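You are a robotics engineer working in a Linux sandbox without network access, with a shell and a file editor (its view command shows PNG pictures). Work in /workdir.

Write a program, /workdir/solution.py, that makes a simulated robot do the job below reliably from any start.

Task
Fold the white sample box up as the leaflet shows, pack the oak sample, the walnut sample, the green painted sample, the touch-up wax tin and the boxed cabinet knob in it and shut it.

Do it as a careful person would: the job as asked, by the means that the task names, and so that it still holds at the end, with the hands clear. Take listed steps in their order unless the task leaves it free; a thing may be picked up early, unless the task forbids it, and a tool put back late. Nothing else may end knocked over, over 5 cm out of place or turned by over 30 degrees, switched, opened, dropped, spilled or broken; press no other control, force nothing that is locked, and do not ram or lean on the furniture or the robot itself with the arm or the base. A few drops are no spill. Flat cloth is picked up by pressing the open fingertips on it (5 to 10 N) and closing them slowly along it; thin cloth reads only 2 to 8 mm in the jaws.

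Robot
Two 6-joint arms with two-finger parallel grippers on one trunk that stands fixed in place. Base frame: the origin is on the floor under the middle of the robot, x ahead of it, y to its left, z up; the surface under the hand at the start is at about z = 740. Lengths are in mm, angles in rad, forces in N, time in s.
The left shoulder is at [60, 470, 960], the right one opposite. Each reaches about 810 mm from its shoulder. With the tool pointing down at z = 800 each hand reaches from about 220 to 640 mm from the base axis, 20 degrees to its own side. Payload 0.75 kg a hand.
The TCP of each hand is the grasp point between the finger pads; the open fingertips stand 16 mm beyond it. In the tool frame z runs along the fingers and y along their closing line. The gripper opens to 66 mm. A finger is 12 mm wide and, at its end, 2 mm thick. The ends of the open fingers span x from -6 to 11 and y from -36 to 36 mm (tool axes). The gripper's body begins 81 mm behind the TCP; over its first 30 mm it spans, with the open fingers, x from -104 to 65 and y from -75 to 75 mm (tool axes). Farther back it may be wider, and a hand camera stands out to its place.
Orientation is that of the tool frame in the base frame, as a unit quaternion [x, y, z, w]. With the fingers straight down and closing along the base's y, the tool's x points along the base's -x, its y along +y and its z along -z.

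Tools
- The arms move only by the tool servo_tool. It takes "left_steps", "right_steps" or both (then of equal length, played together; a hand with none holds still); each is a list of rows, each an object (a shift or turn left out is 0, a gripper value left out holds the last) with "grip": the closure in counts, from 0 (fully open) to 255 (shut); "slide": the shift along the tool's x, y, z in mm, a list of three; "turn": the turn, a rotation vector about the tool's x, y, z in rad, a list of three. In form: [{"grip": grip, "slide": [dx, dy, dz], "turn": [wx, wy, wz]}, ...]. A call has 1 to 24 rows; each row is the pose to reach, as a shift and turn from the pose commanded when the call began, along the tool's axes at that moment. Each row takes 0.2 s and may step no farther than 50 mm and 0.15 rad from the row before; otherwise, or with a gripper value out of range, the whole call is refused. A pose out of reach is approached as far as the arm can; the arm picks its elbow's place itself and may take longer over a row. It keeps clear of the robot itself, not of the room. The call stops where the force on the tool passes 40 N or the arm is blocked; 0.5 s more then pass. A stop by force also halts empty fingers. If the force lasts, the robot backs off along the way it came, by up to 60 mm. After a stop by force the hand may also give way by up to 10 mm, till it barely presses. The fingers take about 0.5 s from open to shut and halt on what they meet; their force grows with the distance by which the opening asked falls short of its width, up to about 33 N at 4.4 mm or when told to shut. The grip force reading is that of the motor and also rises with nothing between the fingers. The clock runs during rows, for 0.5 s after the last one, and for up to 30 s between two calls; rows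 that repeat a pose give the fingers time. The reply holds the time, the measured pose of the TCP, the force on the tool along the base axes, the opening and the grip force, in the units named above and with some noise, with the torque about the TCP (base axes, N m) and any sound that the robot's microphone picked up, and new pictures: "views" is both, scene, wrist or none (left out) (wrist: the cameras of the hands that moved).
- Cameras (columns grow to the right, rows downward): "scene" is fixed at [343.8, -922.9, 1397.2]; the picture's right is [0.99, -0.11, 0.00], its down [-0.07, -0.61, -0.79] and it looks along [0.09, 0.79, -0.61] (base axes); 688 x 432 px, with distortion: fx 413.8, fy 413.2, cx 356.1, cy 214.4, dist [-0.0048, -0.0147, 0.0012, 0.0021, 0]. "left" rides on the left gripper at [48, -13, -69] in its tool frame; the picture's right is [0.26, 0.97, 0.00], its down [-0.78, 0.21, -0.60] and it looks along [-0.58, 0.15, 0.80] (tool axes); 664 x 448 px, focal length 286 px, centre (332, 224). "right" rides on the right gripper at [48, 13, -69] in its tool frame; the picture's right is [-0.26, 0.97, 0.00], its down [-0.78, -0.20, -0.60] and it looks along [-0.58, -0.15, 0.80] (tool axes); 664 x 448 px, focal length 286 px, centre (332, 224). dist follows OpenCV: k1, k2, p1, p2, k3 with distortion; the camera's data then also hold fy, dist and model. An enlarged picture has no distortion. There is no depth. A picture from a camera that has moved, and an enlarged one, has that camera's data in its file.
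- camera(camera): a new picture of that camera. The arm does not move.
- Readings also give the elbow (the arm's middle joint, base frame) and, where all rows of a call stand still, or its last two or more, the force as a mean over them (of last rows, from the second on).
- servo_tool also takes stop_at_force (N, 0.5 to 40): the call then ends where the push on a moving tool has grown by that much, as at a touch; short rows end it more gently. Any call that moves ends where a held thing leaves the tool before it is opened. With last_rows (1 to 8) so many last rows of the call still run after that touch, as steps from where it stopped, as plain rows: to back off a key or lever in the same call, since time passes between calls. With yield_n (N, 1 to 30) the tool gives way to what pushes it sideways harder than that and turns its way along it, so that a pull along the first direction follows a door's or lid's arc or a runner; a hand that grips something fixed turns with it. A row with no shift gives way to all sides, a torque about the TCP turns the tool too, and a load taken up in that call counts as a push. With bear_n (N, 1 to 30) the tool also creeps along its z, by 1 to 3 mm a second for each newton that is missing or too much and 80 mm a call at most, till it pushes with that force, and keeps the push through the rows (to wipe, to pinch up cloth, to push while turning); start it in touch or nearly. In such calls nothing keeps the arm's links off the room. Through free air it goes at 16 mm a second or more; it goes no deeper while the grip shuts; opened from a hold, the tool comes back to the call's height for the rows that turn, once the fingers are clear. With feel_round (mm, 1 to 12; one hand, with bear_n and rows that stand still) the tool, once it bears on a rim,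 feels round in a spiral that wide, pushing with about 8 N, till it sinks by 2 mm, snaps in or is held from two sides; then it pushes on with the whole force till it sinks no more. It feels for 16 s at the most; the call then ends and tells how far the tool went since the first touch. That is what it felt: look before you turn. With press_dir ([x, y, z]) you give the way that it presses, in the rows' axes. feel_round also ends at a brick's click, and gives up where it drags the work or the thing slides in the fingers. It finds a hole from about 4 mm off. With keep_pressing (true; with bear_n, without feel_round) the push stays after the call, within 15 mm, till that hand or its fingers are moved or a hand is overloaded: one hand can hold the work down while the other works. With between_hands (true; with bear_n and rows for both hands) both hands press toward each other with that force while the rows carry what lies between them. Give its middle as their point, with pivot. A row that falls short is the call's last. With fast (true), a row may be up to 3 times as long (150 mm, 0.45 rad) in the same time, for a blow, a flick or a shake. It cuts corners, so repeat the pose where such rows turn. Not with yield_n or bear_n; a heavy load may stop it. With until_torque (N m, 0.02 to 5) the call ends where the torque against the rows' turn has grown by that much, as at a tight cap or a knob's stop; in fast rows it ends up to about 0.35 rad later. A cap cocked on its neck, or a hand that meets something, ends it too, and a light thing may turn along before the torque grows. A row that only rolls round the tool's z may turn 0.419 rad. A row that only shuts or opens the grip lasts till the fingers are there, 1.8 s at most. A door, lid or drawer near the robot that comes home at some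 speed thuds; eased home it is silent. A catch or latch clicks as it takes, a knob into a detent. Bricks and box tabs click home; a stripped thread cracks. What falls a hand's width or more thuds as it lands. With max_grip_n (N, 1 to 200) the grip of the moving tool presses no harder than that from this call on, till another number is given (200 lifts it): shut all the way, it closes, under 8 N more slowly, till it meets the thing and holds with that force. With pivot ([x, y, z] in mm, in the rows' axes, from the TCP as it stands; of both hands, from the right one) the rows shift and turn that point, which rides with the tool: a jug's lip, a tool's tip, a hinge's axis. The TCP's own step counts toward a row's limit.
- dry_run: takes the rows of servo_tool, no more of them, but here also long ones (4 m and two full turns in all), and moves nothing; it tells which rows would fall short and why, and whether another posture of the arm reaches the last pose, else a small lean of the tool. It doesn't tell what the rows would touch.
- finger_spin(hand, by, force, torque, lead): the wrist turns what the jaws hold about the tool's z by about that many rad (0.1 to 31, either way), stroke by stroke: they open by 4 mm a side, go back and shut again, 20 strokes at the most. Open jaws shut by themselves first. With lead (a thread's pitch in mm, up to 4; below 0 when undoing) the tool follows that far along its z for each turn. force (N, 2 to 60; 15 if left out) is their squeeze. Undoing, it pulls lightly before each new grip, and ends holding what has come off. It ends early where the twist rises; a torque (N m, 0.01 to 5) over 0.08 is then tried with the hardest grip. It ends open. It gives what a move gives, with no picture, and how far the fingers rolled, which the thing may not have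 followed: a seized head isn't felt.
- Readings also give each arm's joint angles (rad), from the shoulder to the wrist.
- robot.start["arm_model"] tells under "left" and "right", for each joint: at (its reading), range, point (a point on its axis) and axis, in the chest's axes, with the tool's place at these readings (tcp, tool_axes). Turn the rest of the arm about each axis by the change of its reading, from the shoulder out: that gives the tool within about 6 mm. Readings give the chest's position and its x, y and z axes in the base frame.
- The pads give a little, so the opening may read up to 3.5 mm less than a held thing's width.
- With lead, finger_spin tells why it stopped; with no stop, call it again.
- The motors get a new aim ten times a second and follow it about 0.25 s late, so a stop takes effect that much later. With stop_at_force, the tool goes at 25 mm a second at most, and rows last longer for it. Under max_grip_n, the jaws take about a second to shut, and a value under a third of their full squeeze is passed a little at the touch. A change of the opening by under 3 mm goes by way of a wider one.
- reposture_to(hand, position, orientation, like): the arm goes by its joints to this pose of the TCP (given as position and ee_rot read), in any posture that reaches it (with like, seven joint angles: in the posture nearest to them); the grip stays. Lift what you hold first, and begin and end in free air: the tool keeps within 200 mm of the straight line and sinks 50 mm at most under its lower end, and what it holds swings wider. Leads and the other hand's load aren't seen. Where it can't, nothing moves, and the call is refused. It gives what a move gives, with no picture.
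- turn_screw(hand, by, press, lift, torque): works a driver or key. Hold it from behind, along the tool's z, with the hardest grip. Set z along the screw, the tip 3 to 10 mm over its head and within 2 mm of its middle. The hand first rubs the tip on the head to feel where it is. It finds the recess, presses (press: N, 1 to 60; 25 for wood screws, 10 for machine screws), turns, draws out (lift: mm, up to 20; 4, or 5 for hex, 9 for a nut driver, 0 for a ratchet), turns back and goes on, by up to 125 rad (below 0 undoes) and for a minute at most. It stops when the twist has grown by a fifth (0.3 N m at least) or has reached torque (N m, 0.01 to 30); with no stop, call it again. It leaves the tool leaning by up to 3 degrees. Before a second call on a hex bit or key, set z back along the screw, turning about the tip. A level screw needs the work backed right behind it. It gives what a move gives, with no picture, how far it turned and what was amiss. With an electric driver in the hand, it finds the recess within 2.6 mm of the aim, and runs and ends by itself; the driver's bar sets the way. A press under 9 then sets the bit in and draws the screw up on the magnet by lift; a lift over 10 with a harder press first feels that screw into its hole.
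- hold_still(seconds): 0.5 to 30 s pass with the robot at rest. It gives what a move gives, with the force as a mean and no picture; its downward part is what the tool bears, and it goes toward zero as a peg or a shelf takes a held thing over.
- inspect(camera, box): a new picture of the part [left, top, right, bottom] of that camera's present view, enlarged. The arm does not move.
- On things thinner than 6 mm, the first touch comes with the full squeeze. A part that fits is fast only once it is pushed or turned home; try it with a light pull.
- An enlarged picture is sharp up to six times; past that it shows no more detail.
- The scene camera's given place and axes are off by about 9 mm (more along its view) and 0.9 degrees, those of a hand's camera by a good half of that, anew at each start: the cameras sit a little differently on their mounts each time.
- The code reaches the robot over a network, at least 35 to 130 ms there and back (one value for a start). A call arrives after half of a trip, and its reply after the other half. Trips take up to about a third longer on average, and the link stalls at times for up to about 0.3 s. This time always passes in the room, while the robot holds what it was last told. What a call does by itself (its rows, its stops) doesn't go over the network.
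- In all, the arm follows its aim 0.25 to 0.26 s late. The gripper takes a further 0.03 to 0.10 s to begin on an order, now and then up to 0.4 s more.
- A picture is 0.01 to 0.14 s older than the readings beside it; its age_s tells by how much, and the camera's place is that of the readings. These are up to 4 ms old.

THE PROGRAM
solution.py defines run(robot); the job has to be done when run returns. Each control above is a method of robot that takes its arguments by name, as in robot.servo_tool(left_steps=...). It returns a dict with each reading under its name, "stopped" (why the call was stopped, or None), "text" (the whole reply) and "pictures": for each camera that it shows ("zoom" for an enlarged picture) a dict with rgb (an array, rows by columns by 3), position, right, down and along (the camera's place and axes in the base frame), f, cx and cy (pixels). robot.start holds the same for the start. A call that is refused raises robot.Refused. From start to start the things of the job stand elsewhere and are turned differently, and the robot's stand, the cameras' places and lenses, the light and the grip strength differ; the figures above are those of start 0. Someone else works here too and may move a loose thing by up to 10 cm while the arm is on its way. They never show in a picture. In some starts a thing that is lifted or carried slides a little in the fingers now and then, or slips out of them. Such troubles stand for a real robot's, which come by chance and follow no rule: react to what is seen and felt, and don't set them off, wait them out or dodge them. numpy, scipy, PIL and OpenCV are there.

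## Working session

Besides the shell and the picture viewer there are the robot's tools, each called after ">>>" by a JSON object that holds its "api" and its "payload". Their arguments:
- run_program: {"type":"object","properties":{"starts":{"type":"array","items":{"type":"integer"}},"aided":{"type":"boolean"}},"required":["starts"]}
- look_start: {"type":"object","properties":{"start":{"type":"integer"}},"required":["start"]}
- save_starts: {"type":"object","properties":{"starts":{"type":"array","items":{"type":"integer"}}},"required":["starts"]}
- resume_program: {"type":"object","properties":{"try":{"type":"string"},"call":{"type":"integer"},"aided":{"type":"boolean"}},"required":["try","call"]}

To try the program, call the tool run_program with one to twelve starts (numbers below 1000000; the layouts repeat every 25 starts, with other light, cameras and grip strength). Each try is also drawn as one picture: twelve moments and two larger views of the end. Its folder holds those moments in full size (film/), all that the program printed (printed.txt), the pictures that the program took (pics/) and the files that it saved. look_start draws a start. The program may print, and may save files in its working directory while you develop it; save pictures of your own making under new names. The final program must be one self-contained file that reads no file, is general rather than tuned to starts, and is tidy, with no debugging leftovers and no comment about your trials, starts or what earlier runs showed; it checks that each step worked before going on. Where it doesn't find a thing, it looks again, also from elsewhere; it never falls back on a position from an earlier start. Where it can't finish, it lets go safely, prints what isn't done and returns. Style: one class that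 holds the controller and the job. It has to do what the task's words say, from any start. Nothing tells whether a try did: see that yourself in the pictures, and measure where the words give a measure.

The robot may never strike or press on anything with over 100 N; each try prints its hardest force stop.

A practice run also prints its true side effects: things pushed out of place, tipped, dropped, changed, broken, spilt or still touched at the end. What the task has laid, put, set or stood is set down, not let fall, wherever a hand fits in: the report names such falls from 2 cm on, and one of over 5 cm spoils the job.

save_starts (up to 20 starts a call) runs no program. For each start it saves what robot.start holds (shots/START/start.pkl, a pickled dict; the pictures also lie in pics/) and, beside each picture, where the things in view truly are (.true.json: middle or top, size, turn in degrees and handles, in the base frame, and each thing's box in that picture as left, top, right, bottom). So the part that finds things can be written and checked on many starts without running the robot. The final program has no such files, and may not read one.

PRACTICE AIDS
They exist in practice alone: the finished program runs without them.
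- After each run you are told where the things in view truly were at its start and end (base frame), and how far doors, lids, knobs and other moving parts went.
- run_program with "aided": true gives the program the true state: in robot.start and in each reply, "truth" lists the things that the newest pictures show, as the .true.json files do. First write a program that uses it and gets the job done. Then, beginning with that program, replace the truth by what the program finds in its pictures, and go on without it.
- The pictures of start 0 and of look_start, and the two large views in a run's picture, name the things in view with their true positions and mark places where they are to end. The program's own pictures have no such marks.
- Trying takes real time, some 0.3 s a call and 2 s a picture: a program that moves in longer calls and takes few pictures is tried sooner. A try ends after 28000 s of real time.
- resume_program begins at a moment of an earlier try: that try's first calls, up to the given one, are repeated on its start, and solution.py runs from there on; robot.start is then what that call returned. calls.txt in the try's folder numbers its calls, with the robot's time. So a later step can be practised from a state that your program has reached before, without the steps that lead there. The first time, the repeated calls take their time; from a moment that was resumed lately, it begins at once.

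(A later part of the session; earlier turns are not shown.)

```bash
cd /workdir/dev; cat p4_look.py p5_fold.py
```

```text
    # ------------------------------------------------------------------ looking about

    def viewpoint(self, hand, target, distance, out=10, side=0, roll=0):
        """A point from which a hand's camera sees a place, leaning as near to the wish as the arm can, or None."""
        obstacles = self.obstacles()
        for change, farther in sorted(product(range(-40, 50, 10), (0, 40, 90, 160)), key=lambda c: abs(c[0]) + c[1] / 2):
            back = pose(np.eye(3), np.multiply([0.25, 0, -1], distance + farther))
            point = pointing(hand, target, out + change, side, roll) @ back, OPEN, NO_FORCE
            found = self.survey(hand, [point])
            if found and found[1] > 8 and point[0][2, 3] > TABLE + 55 and self.apart(found[0], obstacles) > 25:
                return point
        return None

    def look(self, points):
        """Views from those of these viewpoints that there are."""
        points = {hand: point for hand, point in points.items() if point}
        if not points:
            return []
        self.swing(points)
        return self.pictures(*points)

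    def overview(self):
        """Views of the whole table from high above it."""
        views = []
        for waist, shoulder in ((0.75, -0.55), (0.1, -0.55), (0.1, -0.15), (0.5, -0.15), (0.95, -0.1)):
            q = np.array([waist, shoulder, 1.55 - shoulder, 0, 1.55, 0])
            self.travel({hand: q * MIRROR[hand] for hand in HANDS}, dict.fromkeys(HANDS, OPEN))
            views += self.pictures(*HANDS)
        return views

    def find_blank(self, views):
        """Finds the flat blank, with its lid to either side; the box's frame is mirrored if it is to the right."""
        options = []
        for way in (1, -1):
            self.box, self.errors = pose(np.diag([1.0, way, 1]), [400, 0, TABLE]), {h: np.zeros(18) for h in HANDS}
            self.match_box(views, np.radians(np.arange(-90, 90, 4)), 260)
            self.fit(views, (35, 35, 25, 25, 15, 15, 8, 4), arms=True)
            found, shown = self.agreement(views)
            options.append((found / (shown + 10), way, self.box, self.errors))
        share, way, self.box, self.errors = max(options)
        self.back, self.front = HANDS[::way]
        return share > 0.6

    def calibrate(self, views):
        """Views the blank's rim from many sides, and so finds the errors of the arms and their cameras."""
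        for hand in HANDS:
            self.rest(OTHER[hand])
            for u, v, *manner in ((-40, -150, 90, 20, 0, 60), (0, -150, 110, 20, -30, 30), (0, 90, 130, 30, 0, 80),
                                  (0, -60, 190, 45, 0, 0), (0, -150, 110, 20, 30, -30), (80, -130, 80, 20, 0, -20),
                                  (40, -170, 80, -5, 0, -90)):
                target = apply(self.box, [u, v if hand == self.front else 160 - v, 0])
                views += self.look({hand: self.viewpoint(hand, target, *manner)})
            self.learn_camera([view for view in views if view.hand == hand])
        self.fit(views, (25, 25, 15, 15, 8, 4, 3), arms=True)
        found, shown = self.agreement(views)
        return found > 0.7 * shown

    def sight_thing(self, name, view):
        """The places where a view shows a thing: rows of how well it fits, and its pose."""
        (kind, *_, height), eye = THINGS[name], self.camera_at(view.hand, view.q)[:3, 3]
        patches = cv2.morphologyEx(np.uint8(self.kinds(view) == kind), cv2.MORPH_OPEN, np.ones((2, 2)))
        inner, sightings = cv2.erode(view.clear, np.ones((5, 5))), []
        for contour in cv2.findContours(patches, cv2.RETR_EXTERNAL, cv2.CHAIN_APPROX_SIMPLE)[0]:
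            pixels = cv2.convexHull(contour)[:, 0]
            rays = np.c_[(pixels - view.centre) / view.f, np.ones(len(pixels))] @ self.camera_at(view.hand, view.q)[:3, :3].T
            seen = np.float32(eye + rays * (TABLE + height - eye[2]) / np.minimum(rays[:, 2:], -0.01))[:, :2].copy()
            area, middle = cv2.contourArea(seen), (seen.min(axis=0) + seen.max(axis=0)) / 2
            if not 500 < area < 9000 or self.on_table(middle) < 0:
                continue

            def misfit(x):
                ways = apply(pose(rot_z(x[2] / 30), [*x[:2], TABLE]), coloured_corners(name)) - eye
                model = cv2.convexHull(np.float32(eye + ways * (TABLE + height - eye[2]) / ways[:, 2:])[:, :2].copy())
                shared = cv2.intersectConvexConvex(model, seen)[0]
                return -min(1, shared / (cv2.contourArea(model) + area - shared))

            guess = min((np.r_[middle, 30 * angle] for angle in np.arange(0, np.pi, 0.1)), key=misfit)
            best = minimize(misfit, guess, method="Nelder-Mead",
                            options={"initial_simplex": guess + 5 * np.eye(4, 3), "xatol": 0.2, "fatol": 0.01})
            whole = inner[pixels[:, 1], pixels[:, 0]].all()
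            sightings.append((-best.fun * (1 if whole else 0.7), pose(rot_z(best.x[2] / 30), [*best.x[:2], TABLE])))
        return sightings

    def map_table(self, views):
        """Finds the table's outline and the leaflet that stands on it."""
        maps = np.array([self.from_above(view) for view in views])
        blank = panel_at(apply(np.linalg.inv(self.box), GROUND.reshape(-1, 3))).reshape(maps.shape[1:]) > 0
        bare = (maps == BARE).any(axis=0)
        free = cv2.morphologyEx(np.uint8(bare) | cv2.dilate(np.uint8(blank), np.ones((3, 3))), cv2.MORPH_OPEN, np.ones((9, 9)))
        parts = cv2.connectedComponents(free)[1]
        beside = cv2.dilate(np.uint8(blank), np.ones((9, 9))) == 0
        self.table = cv2.convexHull(np.float32(GROUND[(parts == np.median(parts[blank])) & beside, :2]))
        top = cv2.fillConvexPoly(np.zeros_like(free), np.int32(cell_of(self.table)), 1)
        chart = np.float32((maps == CARD).any(axis=0) & ~bare & ~blank) * top - (bare | blank)
        strip = np.array(mirrored([(50, -LEAFLET_WIDTH / 2), (50, LEAFLET_WIDTH / 2)]))
        angle, place = best_match(chart, [strip], 24, np.radians(np.arange(-30, 31, 1.5)),
                                  cv2.erode(top, np.ones((1, 51))) > 0)
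        if chart[tuple(np.int32(cell_of(place))[::-1])] > 0:
            self.leaflet = pose(rot_z(angle), place) @ pose(np.eye(3), [-50, 0, 0])

    def note_things(self, views):
        """Notes the things that these views show well, and gives their names."""
        noted = []
        for name in THINGS:
            sightings = [sighting for view in views for sighting in self.sight_thing(name, view)]
            quality, place = max(sightings, key=lambda sighting: sighting[0], default=(0, None))
            if quality > 0.76:
                self.things[name] = place
                noted.append(name)
        return noted

    def get_bearings(self):
        """Finds the blank, the errors of the arms, the table and the things."""
        views = self.overview()
        for hand in HANDS:
            self.learn_camera([view for view in views if view.hand == hand])
        if not self.find_blank(views):
            return False
        self.map_table(views)
        if not self.calibrate(list(views)):
            return False
        self.map_table(views)
        self.note_things(views)
        return True

    def track_box(self, views, creases=()):
        """Updates the box's pose from views, and searches out the angles of these creases."""
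        moved = [name for name in PANELS if name in creases or PANELS[name][0] in creases]
        steady = [name for name in PANELS if name not in moved]
        before = self.box
        for search in (False, True):
            if search:
                self.box = before
                self.match_box(views[:1], np.radians(np.arange(-36, 37, 3)), 130)
            self.fit(views, (25, 25, 12, 6, 3), panels=steady)
            found, shown = self.agreement(views, steady)
            if found > 0.6 * shown + 3:
                break
        else:
            self.box = before
            raise Unfinished("the box is not in sight")
        for name in creases:
            expected, scores = self.angles[name], {}
            for angle in sorted({*range(-44, 140, 4), expected}):
                if angle >= 0 or name in EARS:
                    self.angles[name] = angle
                    found, shown = self.agreement(views, [name], 4)
                    scores[angle] = 1.6 * found - 0.6 * shown - abs(angle - expected) / 25
            self.angles[name] = max(scores, key=scores.get)
        self.fit(views, (5, 3, 3), [name for name, angle in self.angles.items() if angle or name in creases])

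    def watch_box(self, creases=()):
        """Looks at the box with both hands, from some way off."""
        for hand in HANDS:
            self.lift(hand)
        lid_work = any(name in creases for name in WINGS + ["flap"])
        targets = {self.front: (0, -20, 20), self.back: (0, 240 if lid_work else 90, 20)}
        views = self.look({hand: self.viewpoint(hand, apply(self.box, target), 200, 20) for hand, target in targets.items()})
        self.track_box(views, creases)
        self.note_things(views)
        return views

    # ------------------------------------------------------------------ ways round the card

    def fork(self, hand, crease, way, lean):
        """Makes points for jaws that stand across a crease. A point gives the outer fingertip's place (with a
        span below 0 the inner one's), the jaws' tilt, their span and the force, and another opening if need be."""
        way, slant = np.array([*way, 0.0]), leaning(*lean) + UP
        sign = way[1] or way[0] * (-1 if hand == self.front else 1)

        def point(out, z, tilt=0, span=60, inward=0, down=0, opening=None):
            cos, sin = cos_sin(tilt)
            across = way * cos + UP * sin
            place = np.array([*crease, z + 5 * np.linalg.norm(slant)]) + way * out - across * span / 2
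            return self.at(place, way * sin - UP * cos + slant, sign * across,
                           abs(span) if opening is None else opening, -way * inward - UP * down)
        return point

    def wall_fork(self, u=0):
        return self.fork(self.front, (u, -91.5), (0, -1), (5, 0))

    def flap_fork(self, name):
        """The hand, the fork and a sketch of the way for a flap, with the least lean that reaches well."""
        at_front, shift, leans, width = FLAPS[name]
        hand, options = self.front if at_front else self.back, []
        for lean in leans:
            fork = self.fork(hand, np.add(PANELS[name][1], shift), PANELS[name][2], lean)
            sketch = [fork(width + 4, 85, -5), fork(width + 6, 0, -5), fork(-3, 3, 27, -width, opening=OPEN),
                      fork(0, 45, -5), fork(-40 if name != "flap" else -15, 25, -5), fork(20, 80)]
            options.append((min(self.margin(hand, sketch), 12), hand, fork, sketch))
            if options[-1][0] == 12:
                break
        return max(options, key=lambda option: option[0])[1:]

    def ear_finger(self, name):
        """The hand, makers of points beside and on an ear, and a sketch of the way that sweeps it round."""
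        _, side, end = name
        hand, options = self.back if end > 0 else self.front, []
        for lean in (15, 20, 26, 30):
            def beside(u, v, z, force=NO_FORCE, lean=lean):
                return self.at((side * (u - 30), end * v, z), leaning(0, -end * lean), (end, 0, 0), 60, force * [side, end, 1])

            def on(angle, z=8, force=0, beside=beside):
                cos, sin = cos_sin(angle)
                off = 1.5 + 5 * abs(sin)
                return beside(112 - 50 * sin + off * cos, 88.2 + 50 * cos + off * sin, z, -force * np.array([cos, sin, 0]))

            sketch = [beside(150, 105, 85), beside(150, 105, 8), on(-10), on(45), on(100), on(150), beside(140, 70, 42)]
            options.append((min(self.margin(hand, sketch), 12), hand, beside, on, sketch))
            if options[-1][0] == 12:
                break
        return max(options, key=lambda option: option[0])[1:]

    def on_lid(self, back, lid, radius, lean, force=0, forward=0, off=0):
        """A point for the back hand's shut fingers on the outside of the lid."""
        panel = folded({"back": back, "lid": lid})["lid"]
        return self.at(apply(panel, (0, 146.6 + radius, -2 - off)), leaning(8, -lean), (1, 0, 0), 0,
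                       panel[:3, 2] * force - [0, forward, 0])

    def on_flap(self, rise, opening, depth=28):
        """A point for the back hand's jaws round the lid's flap, with the lid risen by so many degrees."""
        panel = folded({"back": max(0, rise - 9), "lid": min(rise, 12), "flap": self.angles["flap"] + 3 - rise / 5})["flap"]
        return self.at(apply(panel, (0, 319.7 + depth, 1.5)), -panel[:3, 1], -panel[:3, 2], opening)

    def sketch(self, step):
        """Some points for each hand that outline a step."""
        wall = self.wall_fork()
        if step == "lid":
            return {self.front: [wall(12, 85, 0, 30), wall(2, 30, 0, 10), wall(20, 35, -50, 0), wall(-15, 70, -62, 0)],
                    self.back: [self.on_flap(0, 36, 95), self.on_flap(0, 36), self.on_flap(30, 0), self.on_flap(60, 0),
                                self.on_flap(25, 36), self.on_lid(25, 0, 260, 30), self.on_lid(5, 0, 205, 50),
                                self.on_lid(22, 0, 135, 78), self.on_lid(90, 68, 155, 50)]}
        hand, *_, points = self.ear_finger(step) if step in EARS else self.flap_fork(step)
        if step == "inner":
            points = points[:3] + [wall(-10, 70), wall(2, 20, 0, 10), wall(2, 36, -60, 48), wall(66, 9, -52, 52),
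                                   wall(105, 36, -55, 48)]
        holds = [apply(self.box, (*place, 5)) for place in holding_places(step)]
        nearest = min(holds, key=lambda place: np.linalg.norm(place - SHOULDER[OTHER[hand]]))
        lean = np.interp(np.linalg.norm((nearest - SHOULDER[OTHER[hand]])[:2]), [450, 620], [10, 34])
        return {hand: points, OTHER[hand]: [(pointing(OTHER[hand], nearest, lean), 0, NO_FORCE)]}

    # ------------------------------------------------------------------ placing the box

    @contextmanager
    def supposing(self, box):
        """Lets plans be made as if the box lay elsewhere."""
        true_box, self.box = self.box, box
        try:
            yield
        finally:
            self.box = true_box

    def box_at(self, x, y, yaw=0):
        """A pose of the box; y and the turn are mirrored with its frame."""
        mirror = np.diag([1.0, np.sign(np.linalg.det(self.box)), 1])
        return pose(mirror @ rot_z(np.radians(yaw)), mirror @ [x, y, TABLE])

    def card_rim(self):
        """The rims of all panels as they stand, in the box's frame."""
        poses = np.linalg.inv(self.box) @ self.panel_poses()[RIMS[::2, 0].astype(int)]
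        return np.einsum("nij,nj->ni", poses[:, :3, :2], RIMS[::2, 1:3]) + poses[:, :3, 3]

    def ease(self, step):
        """The least margin that the arms have in a step."""
        return min(self.margin(hand, points) for hand, points in self.sketch(step).items())

    def best_place(self, steps, home):
        """The pose near home that suits the first of these steps, and the next ones as far as may be."""
        rim, worth = self.card_rim(), {}

        def value(offset):
            if offset not in worth:
                with self.supposing(self.box_at(*np.add((*home, 0), offset))):
                    room = min(self.leaflet_room(apply(self.box, rim)).min() - 25, self.on_table(self.box[:3, 3]) - 115, 0)
                    eases = np.minimum([self.ease(step) for step in steps], 12)
                    worth[offset] = (eases[0] + room + 0.12 * np.maximum(eases[1:], -20).sum()
                                     - np.linalg.norm(np.multiply(offset, [0.02, 0.015, 0.15])))
            return worth[offset]

        best = max(product((-30, 0, 30), (-60, 0, 60), [0]), key=value)
        while True:
            around = [tuple(np.add(best, sign * step)) for step in np.diag([6, 15, 3]) for sign in (1, -1)]
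            last, best = best, max([best] + around, key=value)
            if best == last:
                return self.box_at(*np.add((*home, 0), best))

    def arrange(self, steps, home):
        """Sees to it that the box lies where the arms can do the first of these steps, with nothing in the way."""
        for attempt in range(5):
            length, angle = gap(self.box, self.box_at(*home))
            if self.ease(steps[0]) > 5 and length < 80 and angle < 0.17 and self.leaflet_room(
                    apply(self.box, self.card_rim())).min() > 15:
                break
            goal = self.best_place(steps, home)
            length, angle = gap(self.box, goal)
            if length < 5 + 2 * attempt and angle < 0.025:
                break
            self.drag_box(goal)
        swept = [self.survey(hand, points) for hand, points in self.sketch(steps[0]).items()]
        if not all(swept):
            raise Unfinished("the box is out of reach")
        self.make_way(np.vstack([balls for balls, _ in swept]), 12)

    def drag_box(self, goal):
        """Slides the box over the table, with one hand on its floor and one on its lid."""
        start, rim = self.box, self.card_rim()
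        path = [blend(start, goal, t) for t in np.linspace(0, 1, 8)]
        self.make_way(np.vstack([apply(box, rim[rim[:, 2] < 30] * [1, 1, 0] + 20 * UP) for box in path[3:]]), 12)
        card, grips = card_points(self.angles), {}
        for hand, rows in ((self.front, (-35, 0, 30)), (self.back, (260, 220, 180))):
            options = []
            for u, v, lean in product((0, -45, 45), rows, (0, 15, 30)):
                worst = 15
                for box in path[0], path[-1]:
                    found = self.survey(hand, [(pointing(hand, apply(box, (u, v, z)), lean), 10, NO_FORCE) for z in (4, 85)])
                    worst = min(worst, found[1], self.apart(found[0], apply(box, card))) if found else -100
                options.append((worst - lean / 10 - abs(u) / 40 - abs(v - rows[0]) / 30, u, v, lean))
            grips[hand] = max(options)[1:]

        def points(hand, *stations):
            u, v, lean = grips[hand]
            pull = unit(apply(goal, (u, v, 0)) - apply(start, (u, v, 0)))
            return [(pointing(hand, apply(box, (u, v, z + lean / 12)), lean), 10, along * pull - down * UP)
                    for box, z, down, along in stations]

        self.swing({hand: points(hand, (start, 85, 0, 0))[0] for hand in HANDS})
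        self.confirm_box(*HANDS)
        self.move({hand: points(hand, (start, 70, 0, 0), (start, 70, 0, 0), (start, 15, 0, 0), (start, 3, 0, 0),
                                (start, 3, 5, 0)) for hand in HANDS})
        self.move({hand: points(hand, *((box, 3, 5, 3) for box in path + [goal]), (goal, 3, 0, 0), (goal, 20, 0, 0))
                   for hand in HANDS}, 40)
        self.box = goal
        self.watch_box()

    def confirm_box(self, *hands):
        """Takes a last look before the hands go down, and ends the step if the box is not where it was."""
        before = self.box
        self.track_box(self.pictures(*hands))
        length, angle = gap(before, self.box)
        if length > 10 or angle > 0.06:
            raise Unfinished("the box has moved")

    # ------------------------------------------------------------------ folding

    def take_hold(self, step, hand):
        """Brings a hand over its work, and the other one down on the card to hold it."""
        way, holder = self.sketch(step)[hand], OTHER[hand]
        shapes = [{step: angle} for angle in (90, 120, 150)] if step in SIDES + WINGS else [{}]
        _, place, fingers, across = self.holding_pose(holder, holding_places(step), self.survey(hand, way)[0], shapes)

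        def holding(z, force=0):
            return self.at((*place, z), fingers, across, 3, -force * UP)

        self.swing({holder: holding(85), hand: way[0]})
        self.confirm_box(hand)
        self.go(holder, [holding(15), holding(5), holding(5, 16)])

    def pry(self, name, hand, fork):
        """Lifts the edge of a flat flap off the table: the jaws clamp it across its width and tilt."""
        width = FLAPS[name][3]
        inset = 5 if name == "inner" else 7
        span = width + inset

        def clamp(opening, down=0, inward=0, out=0, rise=0, tilt=-3.2, span=span):
            return fork(out - inset, 3 + rise, tilt, -span, inward, down, opening)

        for _ in range(4):
            self.go(hand, [clamp(span, out=5, rise=8)], 90, max_grip_n=11)
            self.settle(hand)
            self.go(hand, [clamp(span, out=5), *[clamp(span, 3, 0, 5)] * 2, clamp(span, 3, 2.5, 1), *[clamp(span, 3, 4.5, -1)] * 2,
                           clamp(span, 10, 3), clamp(span, 17, 2), *[clamp(span - 20, 17, 2)] * 4], 40)
            self.go(hand, [clamp(span - 20, 17, 2, 2, 0, tilt, span - 2 - tilt / 12)
                           for tilt in (-2.4, -1.6, -0.5, 1, 3, *np.linspace(6, 28, 7))], 40)
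            caught = self.reading[hand + "_opening"] > width - 7
            self.go(hand, [clamp(span - 20, rise=rise, tilt=28, span=span - 3) for rise in (0, 1)]
                    + [clamp(OPEN, rise=3, tilt=28, span=OPEN)] * 4 + [clamp(OPEN, 0, 0, 3, rise, 0, OPEN) for rise in (12, 65)], 80)
            self.angles[name] = 8.0 * caught
            self.track_box(self.pictures(hand))
            if caught:
                return
        raise Unfinished("the flap does not come off the table")

    def fold_flap(self, name, least, aim):
        """Folds a side, a wing or the lid's flap so far over that it springs back to about the angle aimed at."""
        hand, fork, _ = self.flap_fork(name)
        width, angle = FLAPS[name][3], self.angles[name]
        top = min(168, 1.75 * aim - 8 + (8 if angle > 45 else 0))
        self.take_hold(name, hand)
        if angle < 5:
            self.pry(name, hand, fork)

        def under(angle, overlap, force):
            cos, sin = cos_sin(angle)
            return fork(width * cos + 1.5 * sin - 0.15 * overlap, max(0, width * sin - overlap), -4, inward=force)

        def against(angle, force=0):
            cos, sin = cos_sin(angle)
            return fork((width - 10) * cos + 1.5 * sin, 1.5 + (width - 10) * sin - 1.5 * cos, 0, 60, force * sin, -force * cos)

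        low = 0.122 * width
        if angle < 45:
            way = [fork(width + 8, 10, -4), fork(width + 5, 0, -4), fork(width + 4, 0, -4, down=3), fork(width, 0, -4, 60, 2, 3),
                   under(7, low, 3), under(15, low + 1, 3), under(23, low + 2, 3), under(33, low + 3, 3),
                   under(45, 10, 2), under(60, 10, 2)]
        else:
            way = [fork(width * cos_sin(angle)[0] + 15, z) for z in (75, width - 20)]
        self.go(hand, way + [against(a, np.interp(a, [75, 120, 150], [3, 5, 10])) for a in np.linspace(75, top, 6)])
        self.wait(5)
        self.go(hand, [against(a) for a in np.linspace(top - 15, min(70, top / 2), 4)] + [fork(32, 45, -4), fork(32, 80, -4)], 80)
        self.angles[name] = aim
        self.watch_box([name] + [ear for ear in EARS if PANELS[ear][0] == name])
        return self.angles[name] >= least

    def fold_ear(self, name):
        """Sweeps an ear round into the box, and eases its side wall upright again."""
        hand, beside, on, _ = self.ear_finger(name)
        angle = self.angles[name]
        self.take_hold(name, hand)
        if angle < 30:
            way, top = [beside(150, 105, 8), beside(150, 130, 8)] + [on(a) for a in np.linspace(-10, 100, 7)], 150
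        else:
            way, top = [on(angle - 25, 75), on(angle - 25), on(100)], 158
        self.go(hand, way + [on(a, force=1) for a in np.linspace(115, top, 3)])
        self.wait(3)
        self.go(hand, [on(a) for a in np.linspace(top, 65, 6)] + [on(65, 75)], 80)
        if hand == self.front:
            self.go(hand, [beside(u, 70, z) for u, z in ((140, 75), (140, 42), (111.5, 42), (111.5, 42), (132, 42), (132, 80))], 80)
        self.angles[name] = 90
        self.watch_box([PANELS[name][0], name])
        return self.angles[name] > 78

    def roll_front(self):
        """Curls the front wall up, and rolls its top and the inner wall over the ears till both tabs click home."""
        hand, fork, _ = self.flap_fork("inner")
        self.take_hold("inner", hand)
        if sum(self.angles[name] for name in FRONT_WALL) < 5:
            self.pry("inner", hand, fork)
        wall = self.wall_fork(-15)
        self.go(hand, [wall(123, 10, -4)], 90)
        self.go(hand, [wall(120, 0, -4), wall(118, 0, -4, down=3), wall(114, 0, -4, 60, 2, 3)]
                + [wall(out, z, -4, 60, 2) for out, z in ((114, 0), (113, 8), (111, 16), (105, 30), (93, 48))], 40)
        self.go(hand, [wall(72, 68, -4, 60, 1), wall(45, 80, -2, 60, 1), wall(15, 85, 0, 60, 2), wall(-3, 80, 0, 60, 2, 2),
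                       wall(-8, 70, 0, 60, 1, 3)], 50)
        self.go(hand, [wall(0, 58, down=4), wall(8, 45, down=5)], 40)
        self.wait(2)
        self.go(hand, [wall(12, 70), wall(20, 92), wall(70, 90), wall(110, 70, -30, 48), wall(105, 36, -55, 48)], 80)
        self.lock_front()
        self.angles.update(front=90, top=85, inner=95)
        self.watch_box(["front"])
        return self.clicks >= 2 and self.angles["front"] > 80

    def lock_front(self):
        """One finger stands the front wall up from outside while the other draws the inner wall down and against it."""
        hand, wall = self.front, self.wall_fork()

        def round_wall(angle, down=0, opening=None):
            cos, sin = cos_sin(angle)
            low = np.interp(angle, [-35, 0, 30, 60], [38, 28, 22, 17])
            across, up = 7 + 43 * cos + 1.5 * sin, np.interp(angle, [0, 90], [60, 57]) - 43 * sin + 1.5 * cos - low
            return wall(2, low, -np.degrees(np.arctan2(up, across)), np.hypot(across, up), 4, down, opening)

        def squeezing(tilt, span, down=0):
            return wall(2, 18, tilt, span, 2, down, 0)

        self.clicks = 0
        self.go(hand, [wall(66, 9, -52, 52), wall(42, 10, -52, 52, 1), wall(28, 24, -56, 52, 3), wall(2, 30, -60, 52, 5),
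                       round_wall(-18)], 50, max_grip_n=200)
        self.go(hand, [round_wall(0, 5, 60)], 50)
        self.go(hand, [round_wall(10, 6, 60), round_wall(20, 8, 0), round_wall(30, 9, 0)], 30, max_grip_n=7)
        self.go(hand, [round_wall(angle, 10, 0) for angle in (40, 50, 60)], 20)
        self.go(hand, [wall(2, 18, 0, 30, 3, 4, 0), squeezing(4, 24)], 20, max_grip_n=12)
        self.go(hand, [squeezing(4, 16), squeezing(4, 10), squeezing(4, 10)], 20, max_grip_n=200)
        for tilt, down in [(-4, 0), (10, 8)] * 3:
            if self.clicks < 2:
                self.go(hand, [squeezing(tilt, 10, down)] * 3, 30)
        self.go(hand, [wall(2, 18, 0, 10, opening=0), *[wall(12, 18, 0, 30)] * 3, wall(12, 85, 0, 30)])
```

```bash
cd /workdir/dev; cat p7_cal.py p8_dev.py fake.py
```

```text
CAL0={(13, 'right'): [0.00184, 0.0098, -0.0023, -0.00463, -0.01573, 0.06661, 0.00189, -0.00734, 2e-05, -2.9819, 0.19611, -1.17021, -0.00522, 0.00705, 0.00094, 3.67505, 0.977, 2.36639], (13, 'left'): [0.03801, 0.00487, -0.00498, -0.10304, 0.01657, -0.00862, -0.00453, -0.00507, 0.00021, 0.85158, 3.63844, -0.10922, -0.00564, -0.00584, -0.00033, 2.60445, 0.87476, -2.92823], (10, 'right'): [-0.01754, -0.00387, 0.00124, 0.05318, -0.01042, -0.01746, 0.0033, 0.0037, -0.00014, -1.8816, -2.49943, -1.78475, 0.00176, 0.00181, -0.00058, 1.78001, 1.60231, 4.06504], (10, 'left'): [0.00226, 8e-05, 0.01124, -0.00295, -0.01718, 0.05411, 0.0046, -0.00435, 2e-05, -0.25171, -0.75812, 2.70937, -0.00019, 0.003, 0.00094, -5.41045, 0.74057, 7.24466], (0, 'right'): [0.00787, -0.00359, 0.00431, -0.02876, 0.00612, -0.09795, -0.00301, 0.00156, 7e-05, 2.38648, 1.34664, -0.38686, 0.00145, 0.00112, -0.001, 5.11487, 3.7308, -2.30591]}

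import pickle, json, os, time
np.set_printoptions(precision=1, suppress=True, linewidth=200)
SHORT={'left side':'LS','right side':'RS','left front ear':'LFE','right front ear':'RFE','left back ear':'LBE','right back ear':'RBE','front wall':'FW','wall top':'WT','inner wall':'IW','back wall':'BW','lid':'LID','left lid wing':'LW','right lid wing':'RW','lid flap':'FLAP'}
import re
LOG=[];SEEN=set()
class Counting:
    def __init__(self,robot): self._r=robot;self.start=robot.start;self.Refused=robot.Refused;self.calls=0
    def __getattr__(self,k):
        def f(**a):
            r=getattr(self._r,k)(**a);self.calls+=1;return r
        return f
class Dev(BoxPacker):
    def __init__(self,robot):
        super().__init__(Counting(robot));self.out=open('notes.txt','w');self.n=0;self.truth={};self.scene=None;self.states={}
        if STATE:
            d=pickle.loads(STATE);self.robot.calls=d.pop('calls');self.__dict__.update(d)
    def save(self):
        d={k:v for k,v in self.__dict__.items() if k not in('robot','out','states','reading')};d['calls']=self.robot.calls
        self.states[self.n]=pickle.dumps(d);pickle.dump(self.states,open('states.pkl','wb'));pickle.dump(LOG,open('log.pkl','wb'))
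    def play(s,tracks,**k):
        ok=super().play(tracks,**k)
        x=' '.join(l for l in s.reading['text'].splitlines() if not l.startswith(('left_','right_','time_s','chest')) and 'joints allow' not in l);x=re.sub(r'all \d+ rows|\d+ rows?','N',x)
        if x not in SEEN or not ok: s.note('TEXT',x[:400],*([] if ok else [(s.local(h),s.reading[h+'_ft_force']) for h in HANDS]));SEEN.add(x)
        if not ok:
            s.fails=getattr(s,'fails',0)+1
            if s.fails>0: raise Unfinished('stops')
        if ok:
            for h in HANDS: LOG.append((h,min(postures(h,s.sent[h]) or [s.aim[h]],key=lambda q:abs(q-s.aim[h]).sum()),s.read_joints(h),s.aim[h],s.reading[h+'_ft_force'],s.reading[h+'_torque'],s.push[h],h in tracks))
        return ok
    def cal13(s):
        for h in HANDS: s.errors[h]=np.array(CAL0[13,h])
        s.errors['left'][11]-=1.3;s.errors['right'][11]+=1
        s.box=pose(rot_z(0),[401.9,-25.7,740])
    def ang(s,k): return next((s.truth[n]['now'] for n,a in SHORT.items() if a==k and n in s.truth),7)
    def note(self,*a): print(*a,file=self.out,flush=True)
    def local(self,h): return apply(np.linalg.inv(self.box),self.tip(h)[:3,3])
    def snap(self,tag,centre=(0,0,40),size=190,update=False,quiet=False):
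        if self.scene is None: self.scene={k:v for k,v in (self.robot.start['pictures'].get('scene') or self.robot.camera(camera='scene')['pictures']['scene']).items() if k!='rgb'}
        sc=self.scene;c=apply(self.box,centre)-sc['position'];z=c@sc['along'];u=c@sc['right']/z*sc['f']+sc['cx'];v=c@sc['down']/z*sc['f']+sc['cy'];w=size/z*sc['f']
        r=self.robot.inspect(camera='scene',box=[int(max(0,u-w)),int(max(0,v-w)),int(min(688,u+w)),int(min(432,v+w))])
        self.n+=1;cv2.imwrite('s%03d_%s.jpg'%(self.n,tag.replace(' ','_')),r['pictures']['zoom']['rgb'][...,::-1])
        T={t['name'].replace('white sample box','').strip():t for t in r.get('truth',[])};self.truth=T
        b=T.get('',{})
        if not quiet: self.note(self.n,tag,'t%.0f'%self.reading['time_s'],'L',self.local('left'),self.reading['left_opening'],'R',self.local('right'),self.reading['right_opening'],'|',str([b.get('centre'),b.get('yaw'),b.get('tilt')]).replace('.0',''),' '.join('%s%.0f'%(s,T[k]['now']) for k,s in SHORT.items() if k in T and abs(T[k]['now'])>=1))
        if update and '' in T: self.true_box()
        self.save()
    def true_box(self):
        T=self.truth;M={'left side':(-111.5,0),'right side':(111.5,0),'front wall':(0,-91.5),'back wall':(0,91.5)}
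        X=np.array([(0,0)]+[M[k] for k in M if k in T]);Y=np.array([T['']['centre'][:2]]+[T[k]['pivot'][:2] for k in M if k in T])
        x=X-X.mean(0);y=Y-Y.mean(0);a=np.radians(T['']['yaw'])
        a=np.arctan2((x[:,0]*y[:,1]-x[:,1]*y[:,0]).sum()+4000*np.sin(a),(x*y).sum()+4000*np.cos(a))
        self.box=pose(rot_z(a),[*(Y.mean(0)-rot_z(a)[:2,:2]@X.mean(0)),TABLE])
def lean(du,dv): return unit([np.tan(np.radians(du)),np.tan(np.radians(dv)),-1])
def off(pt,x=0,y=0,z=0): return (pt[0]@pose(np.eye(3),[-x,-y,-z]),)+tuple(pt[1:])
def drag(s,B,f=5,mu=.6,n=3):
    P={'right':(-30,-50),'left':(-30,200)}
    for k in range(n):
        d,a=gap(s.box,B)
        if d<4 and a<.02: break
        pt=lambda h,z,F=(0,0,0):s.at((*P[h],z),lean(0,0),(0,1,0),10,F)
        s.move({h:[pt(h,15),pt(h,3),pt(h,3,(0,0,-f))] for h in HANDS})
        F={h:B[:3,:3].T@(unit(apply(B,(*P[h],0))-apply(s.box,(*P[h],0)))*mu*f-UP*f) for h in HANDS}
        w={h:[pt(h,3,F[h])] for h in HANDS};s.box=B
        s.move({h:w[h]+[pt(h,3,F[h]),pt(h,3,F[h]),pt(h,3),pt(h,20)] for h in HANDS},speed=40);s.snap('drag',update=True)
def cs(a): return np.cos(np.radians(a)),np.sin(np.radians(a))
def piv(s,H,d,sign,a,span,o,f=0,dz=0,inset=3,pitch=(0,0)):
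    c,n=cs(a);d=np.array([*d,0.]);e=d*c+UP*n;p=np.tan(np.radians([*pitch,0]))
    return s.at(np.array([*H,3+dz+5*np.linalg.norm(p)])-inset*d+e*span/2,d*n-UP*c+p,sign*e,o,(0,0,-f))
def pry(s,h,H,d,sign,w=55,pitch=(0,0),grip=11,inset=7,a=-3.2,f=17,top=28,fi=2):
    def P(*a,fi=0,out=0,**k):
        x=piv(s,H,d,sign,*a,pitch=pitch,inset=inset-out,**k);return x[0],x[1],x[2]-s.box[:3,:3]@[*d,0]*fi
    C=((*H,30),130);W=w+inset;S=W-20
    s.move({h:[P(a,W,W,dz=8,out=5)]},max_grip_n=grip);s.settle(h)
    s.move({h:[P(a,W,W,out=5),P(a,W,W,3,out=5),P(a,W,W,3,out=5),P(a,W,W,3,fi=2.5,out=1)]+[P(a,W,W,3,fi=4.5,out=-1)]*2+[P(a,W,W,10,fi=3),P(a,W,W,f,fi=fi)]+[P(a,W,S,f,fi=fi)]*4},speed=40);s.snap('grip',*C)
    s.move({h:[P(b,W-2-b/12,S,f,fi=fi,out=2) for b in np.r_[-2.4,-1.6,-.5,1,3,np.linspace(6,top,7)]]},speed=40);s.snap('piv',*C)
    s.move({h:[P(top,W-3,S,0),P(top,W-3,S,0,dz=1)]+[P(top,66,66,0,dz=3)]*4+[P(0,66,66,0,dz=4,out=3)]});s.snap('rel',*C,update=True)
def push(s,h,H,d,sign,w=55,top=150,pitch=(0,0),F=4,o=66):
    D=np.array([*d,0.]);p=np.tan(np.radians([*pitch,0]));C=((*H,30),130);r=w-12
    Q=lambda x,z,f=(0,0,0):s.at(np.array([*H,z+5*np.linalg.norm(p)])+D*(x-o/2),p-UP,sign*D,o,f)
    def A(a,f=0):
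        c,n=cs(a);return Q(r*c+1.5*n,1.5+r*n-1.5*c,(UP*c-D*n)*f)
    k=w/55
    s.move({h:[Q(w+6,4),Q(52*k,4),Q(44*k,20*k),Q(36*k,29*k),Q(25*k,37*k)]+[A(a,F) for a in np.linspace(75,top,6)]},speed=40);s.snap('p%d'%top,*C)
    s.move({h:[A(a) for a in np.linspace(top,70,5)]+[Q(25,45),Q(30,80)]},speed=80);s.snap('rel',*C,update=True)
def support(R,n,depth,o=0):
    b=depth/-R[2,2]
    return max(np.array([(x*(5+.3*k),y*(o/2+2+.33*k),-k) for k in(0,b) for x in(1,-1) for y in(1,-1)])@R.T@n)
def hold(s,h,P,ln,ac,f=20):
    L=lambda z,f=0:s.at((*P,z),lean(*ln),ac,4,(0,0,-f))
    s.swing({h:L(80)});s.move({h:[L(15),L(5),L(5,f)]})
def lift(s,h,z=80):
    T=s.tip_at(h,s.aim[h]);s.move({h:[(T,s.opening[h],np.zeros(3)),(pose(T[:3,:3],[*T[:2,3],TABLE+z]),s.opening[h],np.zeros(3))]},speed=100)

def mkQ(s,H,d,sign,pitch):
    D=np.array([*d,0.]);p=np.tan(np.radians([*pitch,0]))
    def Q(x,z,fi=0,f=0,a=-5,o=60,oc=None):
        c,n=cs(a);e=D*c+UP*n
        return s.at(np.array([*H,z+5*np.linalg.norm(p)])+D*x-e*o/2,D*n-UP*c+p,sign*e,oc or o,-D*fi-UP*f)
    return Q
def push2(s,h,H,d,sign,w=55,pitch=(0,0),top=160,F=5,a=-4,t0=7):
    Q0=mkQ(s,H,d,sign,pitch);Q=lambda *x:Q0(*x,a=a);C=((*H,30),130);r=w-12
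    def B(t,ov,f):
        c,n=cs(t);return Q(w*c+1.5*n-ov*.15,max(0,w*n-ov),f)
    def A(t,f=0):
        c,n=cs(t);return Q0(r*c+1.5*n,1.5+r*n-1.5*c,f*n,-f*c,a=0)
    o=w*np.sin(np.radians(t0))
    s.move({h:[Q(w+5,0),Q(w+4,0,0,3),Q(w,0,2,3),B(t0,o,3),B(t0+8,o+1,3),B(t0+16,o+2,3),B(t0+26,o+3,3),B(45,max(o+2,11),2),B(60,12,2)]+[A(t,F*(.5+.5*(t>120))) for t in np.linspace(75,top,6)]+[A(top,F)]+[A(t) for t in np.linspace(top-15,70,4)]+[Q(25,45),Q(30,80)]},speed=60);s.snap('push',*C,update=True)
def over(s,h,H,d,sign,w=55,pitch=(0,0),top=160,F=5,wait=0,t0=55,r=None):
    Q=mkQ(s,H,d,sign,pitch);C=((*H,30),130);r=r or w-10
    def A(t,f=0):
        c,n=cs(t);return Q(r*c+1.5*n,1.5+r*n-1.5*c,f*n,-f*c,a=0)
    x=w*cs(t0)[0]+6
    s.move({h:[Q(x,70,a=0),Q(x,36,a=0)]+[A(t,F*(.3+.7*(t>120))) for t in np.linspace(85,top,5)]},speed=80);s.snap('top',*C)
    if wait: s.reading=s.robot.hold_still(seconds=wait);s.snap('held',*C)
    s.move({h:[A(t) for t in np.linspace(top-15,80,4)]+[Q(20,45,a=0),Q(20,75,a=0)]},speed=80);s.snap('rel',*C,update=True)

def ahold(s,g,places,way,shapes,first=None):
    h=OTHER[g];f=s.survey(h,way)
    if f is None: raise Unfinished('no reach')
    sc,P,F,A=s.holding_pose(g,places,f[0],shapes);s.note('hold',g,'margin %.0f score %.0f'%(f[1],sc),P,F,A)
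    L=lambda z,f=0:s.at((*P,z),F,A,3,(0,0,-f))
    for x in HANDS:
        if s.local(x)[2]<70: lift(s,x,85)
    s.swing({g:L(85),h:way[0]});s.move({g:[L(15),L(5),L(5,16)]})
def ear(s,h,su,sv,pitch,top=150,z=8,r=50,o=60,back=True):
    C=((su*100,sv*88,30),110);ac=(sv,0,0);ln=lean(0,-sv*pitch)
    def E(e,z=z,r=r,f=0):
        c,n=cs(e);N=np.array([-su*c,-sv*n,0])
        return s.at(np.array([su*(112-o/2),sv*88.2,z])+r*np.array([-su*n,sv*c,0])-N*(1.5+5*abs(n)),ln,ac,o,N*f)
    S=lambda x,y,z:s.at((su*(111.5+x-o/2),sv*y,z),ln,ac,o)
    w1=[S(38,105,85),S(38,105,z),S(38,130,z)]+[E(e) for e in np.linspace(-10,100,7)]+[E(e,f=1) for e in np.linspace(115,top,3)]
    w2=[E(e) for e in np.linspace(top,65,6)]+[E(65,75)]
    w3=[S(28,70,75),S(28,70,42),S(0,70,42),S(0,70,42),S(20,70,42),S(20,70,80)]
    ahold(s,OTHER[h],[(u,-sv*v) for u in(-40,0,40) for v in(50,75)],w1+w2+w3,[{}])
    s.move({h:w1},speed=60);s.reading=s.robot.hold_still(seconds=3);s.snap('ear',*C)
    s.move({h:w2},speed=80);s.snap('rel',*C,update=True);s.angles['ear',su,sv]=88
    if back: s.move({h:w3},speed=80);s.snap('side',*C,update=True)
def flapfold(s,h,name,k,along,pitch,places,top=158,w=55):
    _,H,d,_=PANELS[name];H=np.add(H,along);sign=-d[0]*(1 if h=='right' else -1) or d[1];Q=mkQ(s,H,d,sign,pitch)
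    way=[Q(w+4,85),Q(w+4,0),piv(s,H,d,sign,27,w,66,pitch=pitch),Q(0,45),Q(-40,25),Q(20,80)]
    ahold(s,OTHER[h],places,way,[{name:a} for a in(90,120,150)])
    for i in range(3):
        pry(s,h,H,d,sign,w=w,pitch=pitch)
        if s.ang(k)>5.5: break
    Q0=mkQ(s,H,d,sign,pitch);Q=lambda *x:Q0(*x,a=-4);C=((*H,30),130);r=w-10;t0=7
    def B(t,ov,f):
        c,n=cs(t);return Q(w*c+1.5*n-ov*.15,max(0,w*n-ov),f)
    def A(t,f=0):
        c,n=cs(t);return Q0(r*c+1.5*n,1.5+r*n-1.5*c,f*n,-f*c,a=0)
    o=w*np.sin(np.radians(t0))
    s.move({h:[Q(w+5,0),Q(w+4,0,0,3),Q(w,0,2,3),B(t0,o,3),B(t0+8,o+1,3),B(t0+16,o+2,3),B(t0+26,o+3,3),B(45,10,2),B(60,10,2)]+[A(t,np.interp(t,[75,120,150],[3,5,10])) for t in np.linspace(75,top,6)]},speed=60)
    s.reading=s.robot.hold_still(seconds=5);s.snap('top',*C)
    s.move({h:[A(t) for t in np.linspace(top-15,min(70,top/2),4)]+[Q(32,45),Q(32,80)]},speed=80);s.snap('rel',*C,update=True);s.angles[name]=s.ang(k)
def mkF(s,u=0,pitch=5):
    def F(y,z,lam=0,o=60,fy=0,fz=0,oc=None):
        c,n=cs(lam);e=np.array([0,c,n])
        return s.at(np.array([u,y-91.5,z])+e*o/2,[np.tan(np.radians(pitch)),n,-c],e,o if oc is None else oc,(0,fy,fz))
    return F
def front1(s,h,u=-15):
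    F=mkF(s,u);C=((0,-120,40),130);H=(u,-153.4)
    way=[F(-119,85),F(-119,0),piv(s,H,(0,-1),-1,27,55,66,pitch=(5,0)),F(10,70),F(-2,20,0,10),F(-2,36,60,48)]
    ahold(s,OTHER[h],[(a,v) for a in(-40,0,40) for v in(40,70)],way,[{}])
    for i in range(3):
        pry(s,h,H,(0,-1),-1,w=52.6,pitch=(5,0),inset=5)
        if s.ang('IW')>4: break
    s.move({h:[F(-120,0,4),F(-118,0,4,fz=-3),F(-114,0,4,fy=2,fz=-3),F(-114,0,4,fy=2),F(-113,8,4,fy=2),F(-111,16,4,fy=2),F(-105,30,4,fy=2),F(-93,48,4,fy=1.5)]},speed=40);s.snap('f1',*C)
    s.move({h:[F(-72,68,4,fy=1),F(-45,80,2,fy=1)]},speed=50);s.snap('f2',*C)
    s.move({h:[F(-15,85,0,fy=2),F(3,80,0,fy=2,fz=-2),F(8,70,0,fy=1,fz=-3)]},speed=50);s.snap('f3',*C)
    s.move({h:[F(0,58,0,fz=-4),F(-8,45,0,fz=-5)]},speed=40);s.reading=s.robot.hold_still(seconds=2);s.snap('f4',*C)
    s.move({h:[F(-12,70),F(-20,92),F(-70,90),F(-110,70,30,48),F(-105,36,55,48)]},speed=80);s.snap('rel',*C,update=True)
def front2(s,h,u=0,r=43):
    F=mkF(s,u);C=((0,-100,40),110)
    def G(psi,fz=0,oc=None,fy=4):
        c,n=cs(psi);B=np.array([5+r*c+1.5*n,np.interp(psi,[0,90],[60,57])-r*n+1.5*c]);zA=np.interp(psi,[-35,0,30,60,90],[38,28,22,17,14]);d=B-[-2,zA]
        return F(-2,zA,np.degrees(np.arctan2(d[1],d[0])),np.hypot(*d),fy,-fz,oc)
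    s.move({h:[F(-66,9,52,52),F(-42,10,52,52,1),F(-28,24,56,52,3),F(-2,30,60,52,5),G(-18)]},speed=50,max_grip_n=200);s.snap('g2',*C)
    s.move({h:[G(0,5,60)]},speed=50);s.snap('g0',*C)
    s.move({h:[G(10,6,60),G(20,8,0),G(30,9,0)]},speed=30,max_grip_n=7);s.snap('g30',*C)
    s.move({h:[G(40,10,0),G(50,10,0),G(60,10,0)]},speed=20);s.snap('g60',*C)
    s.move({h:[G(70,10,0),G(80,10,0),G(90,10,0)]},speed=20,max_grip_n=12);s.snap('g80',*C)
    s.move({h:[G(90,10,0)]*4},speed=20,max_grip_n=200);s.snap('g90',*C)
    s.move({h:[G(90,0,0,0),G(90,0,30,0),G(90,0,30,0)]},speed=50);s.snap('g7',*C)
def tow(s,h,B):
    F=mkF(s,0)
    for x in HANDS: lift(s,x,85)
    s.swing({h:F(-12,85,0,30)});s.move({h:[F(-12,35,0,30)]+[F(-2,35,0,10,oc=0)]*4},max_grip_n=15)
    s.swing_joints({OTHER[h]:REST[OTHER[h]]},s.opening)
    s.box=B;s.move({h:[F(-2,35,0,10,oc=0)]*2+[F(-12,35,0,30)]*2+[F(-12,85,0,30)]},speed=80);s.snap('tow',update=True)
def pack(s,h,c,yaw,width,high,place,along,pitch):
    d=rot_z(np.radians(yaw))[:,0];d=d*np.sign(d@(np.r_[c,0]-SHOULDER[h]*[1,1,0]));t=np.tan(np.radians(pitch));B=s.box
    s.box=pose(np.eye(3),[*c,TABLE]);sg=1
    P=[s.at((0,0,z),d*t-UP,sg*np.cross(UP,d),o) for z,o in((70,66),(25,66),(5,66),(5,0),(5,0),(5,0),(5,0),(5,0),(85,0))]
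    s.box=B;a=np.array([*along,0.]);o=width+6
    Q=[s.at((*place,z),a*t-UP,sg*np.cross(UP,a),o) for z,o in((85,0),(32,0),(7,0),(7,0),(7,o),(7,o),(7,o),(85,o))]
    s.swing({h:P[0]});s.move({h:P[1:2]},speed=100);s.settle(h,1.5);s.move({h:P[2:]},max_grip_n=20)
    s.move({h:Q[:1]},speed=200);s.move({h:Q[1:2]},speed=100);s.settle(h,1.5);s.move({h:Q[2:]});s.snap('put',update=True)
    s.note({k:(v['centre'],v['yaw']) for k,v in s.truth.items() if k.split()[-1:] in(['sample'],['tin'],['knob'])})
def raise_lid(s,h,top=60):
    C=((0,100,80),230);F=mkF(s,0);g=OTHER[h];L=mkL(s)
    def W(a,o,depth=28):
        T=folded({'back':max(0,a-9),'lid':min(a,12),'flap':66-a/5})['flap']
        return s.at(apply(T,(0,319.7+depth,1.5)),-T[:3,1],T[:3,2]*-1,o)
    s.swing({g:F(-12,85,0,30),h:W(0,36,95)});s.move({g:[F(-12,30,0,30)]+[F(-2,30,0,10,oc=0)]*4+[F(-2,30,0,10,0,-10,0)]},max_grip_n=200)
    s.move({h:[W(0,36)]+[W(0,0)]*5},max_grip_n=12)
    s.move({h:[W(a,0) for a in np.linspace(0,top,6)]},speed=100);s.reading=s.robot.hold_still(seconds=3);s.snap('up',*C)
    P=W(25,36);s.move({h:[W(42,0),W(25,0),P,P,off(P,z=45)]},speed=100);s.snap('rel',*C,update=True);s.angles.update(back=25,lid=0)
    s.swing({h:L(25,0,260,lam=30)})
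    s.move({h:[L(5,0,205,lam=50),L(5,0,150,lam=50),L(12,0,135,lam=65),L(22,0,135,lam=78)]+[L(b,10,145,lam=78,f=1) for b in(30,45,60,75,88)]},speed=100);s.snap('88',*C,update=True)
    s.move({g:[F(-2,30,0,10,oc=0)]+[F(-12,30,0,30)]*2+[F(-12,65,0,30),F(-50,70,30,0),F(-20,35,50,0),F(-6,30,50,0)]},speed=100);s.snap('stop',*C)
    s.move({h:[L(90,l,155,lam=70-(l-28)*.5,f=1.5) for l in(15,30,45,60,68)]},speed=80);s.reading=s.robot.hold_still(seconds=3);s.snap('l68',*C,update=True)
def mkL(s,u=0):
    def L(b,l,r=150,lam=60,f=0,out=0,fy=0):
        T=folded({'back':b,'lid':l})['lid']
        return s.at(apply(T,(u,146.6+r,-2-out)),lean(8,-lam),(1,0,0),0,T[:3,2]*f+[0,fy,0])
    return L
def mkK(s):
    F=mkF(s,0)
    def K(l,f,r=34,out=0,N=0,lam=62):
        T=folded({'back':90,'lid':l,'flap':f})['flap'];p=apply(T,(0,319.7+r,-out));d=unit(np.array([0,91.5,50])-p)*N
        return F(p[1]+91.5,p[2],lam,0,d[1],d[2])
    return K
def overlay(s,v,reach=4):
    im=v.rgb.copy();r=s.find_rims(v,reach)
    for p,f,o in zip(r.pixels,r.found,r.offsets): cv2.circle(im,np.int32(p*4),5,(255,0,0) if not f else (0,200,0) if abs(o)<1 else (0,80,255),-1,cv2.LINE_AA,2)
    return im
# kinematic stand-in: checks reach, slab clearance and hand-hand distance
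import sys,pickle,runpy,os,numpy as np,traceback
from scipy.spatial.transform import Rotation
from scipy.spatial.distance import cdist
os.makedirs('/tmp/fk',exist_ok=True);os.chdir('/tmp/fk')
G=runpy.run_path('/workdir/solution.py');globals().update({k:G[k] for k in 'HANDS chain postures pose turn JOINT_SIGN apply'.split()})
def hull(o):
    P=[]
    for z,(x0,x1),t in((16,(-3,8),2),(-10,(-10,15),12),(-45,(-22,28),24)):
        P+=[(x,s*(o/2+k),z) for x in(x0,x1) for s in(1,-1) for k in(0,t)]
    P+=[(x,y,z) for x in(-30,0,30) for y in(-75,-40,0,40,75) for z in(-81,-110)]
    P+=[(x,y,z) for x in(-104,-70,65) for y in(-22,22) for z in(-75,-110)]
    P+=[(x,y,z) for x in(-35,35) for y in(-35,35) for z in(-140,-170,-200,-225)]
    return np.array(P,float)
W={}
class Robot:
    class Refused(Exception): pass
    def __init__(s,n):
        s.start=pickle.load(open('/workdir/shots/%d/start.pkl'%n,'rb'));s.r=dict(s.start);s.n=0;s.q={};s.o={}
        for h in HANDS: s.q[h]=np.delete(s.r[h+'_joint angles'],2)*JOINT_SIGN[h];s.o[h]=66
        s.T={h:chain(h,s.q[h])[0] for h in HANDS}
        if G.get('STATE'):
            d=pickle.loads(G['STATE']);s.T=dict(d['sent']);s.q=dict(d['aim']);s.o=dict(d['opening'])
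    def servo_tool(s,**a):
        s.n+=1;near=1e9;slab=1e9;low=1e9
        for i in range(len(a.get('left_steps') or a['right_steps'])):
            if i==0: T0=dict(s.T)
            P={}
            for h in HANDS:
                if h+'_steps' in a:
                    r=a[h+'_steps'][i];s.T[h]=T0[h]@pose(turn(r['turn']),r['slide']);s.o[h]=66*(1-r['grip']/255)
                    Q=postures(h,s.T[h])
                    if Q: s.q[h]=min(Q,key=lambda q:abs(q-s.q[h]).sum())
                    else: print('call',s.n,h,'command out of reach')
                P[h]=apply(s.T[h],hull(s.o[h]));slab=min(slab,np.maximum(P[h][:,0]-185,P[h][:,2]-833).min());low=min(low,P[h][16:,2].min()-740)
            near=min(near,cdist(*P.values()).min())
        k=s.__dict__.get('k',0)
        if near<22 or slab<4 or low<-3: W[k]=np.minimum(W.get(k,1e9),[near,slab,low])
        return s.read()
    def read(s,**a):
        for h in HANDS:
            s.r[h+'_position']=s.T[h][:3,3];s.r[h+'_ee_rot']=Rotation.from_matrix(s.T[h][:3,:3]).as_quat();s.r[h+'_joint angles']=np.insert(s.q[h]*JOINT_SIGN[h],2,0);s.r[h+'_opening']=s.o[h]+(17 if 28<s.o[h]<46 else 0)
        s.r['stopped']=None;s.r['text']='';return dict(s.r)
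    hold_still=camera=read
    def inspect(s,**a): s.k=s.__dict__.get('k',0)+1;return {'pictures':{'zoom':{'rgb':np.zeros((9,9,3),'u1')}}}
try: G['run'](Robot(int(os.environ.get('S',13))));print('fake ok')
except Exception: print(''.join(traceback.format_exc().splitlines(True)[-9:]))

print('snap:hands/slab/low',' '.join('%d:%d/%d/%d'%(k,*v) for k,v in W.items()))
```

```bash
cd /workdir; ls runs | tr '\n' ' '; ls runs/050*; ls runs/067_start5; ls dev_old
```

```text
003_start4 004_start0 005_start10 005_start13 006_start13 007_start13 008_start13 009_start13 010_start13 011_start13 012_start13 013_start13 014_start13 015_start13 016_start13 017_start13 018_start13 019_start13 020_start13 021_start13 022_start13 023_start13 024_start13 025_start13 026_start13 027_start13 028_start13 029_start13 030_start13 031_start13 032_start13 033_start13 034_start13 035_start13 036_start13 037_start13 038_start13 039_start13 040_start13 041_start13 042_start13 043_start13 044_start13 045_start13 046_start13 047_start13 048_start13 049_start13 050_start13 051_start13 052_start13 053_start13 054_start13 055_start13 056_start13 057_start13 058_start13 059_start13 060_start13 061_start13 062_start13 063_start13 064_start0 064_start1 064_start20 064_start5 065_start20 066_start1 067_start10 067_start21 067_start22 067_start5 calls.txt
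film
film.png
log.pkl
notes.txt
pics
printed.txt
s037_a.jpg
s038_b.jpg
s039_c.jpg
s040_d.jpg
s041_open.jpg
solution.py
states.pkl
calls.txt
film
film.png
log.pkl
notes.txt
pics
printed.txt
solution.py
states.pkl
views.pkl
blankposes.pkl
cal0.pkl
fake.py
items.pkl
kin.py
lib0.py
mk.sh
mont.py
n.sh
p0_head.py
p1_motion.py
p2_plan.py
p7_cal.py
p8_dev.py
show.sh
vis0.py
```

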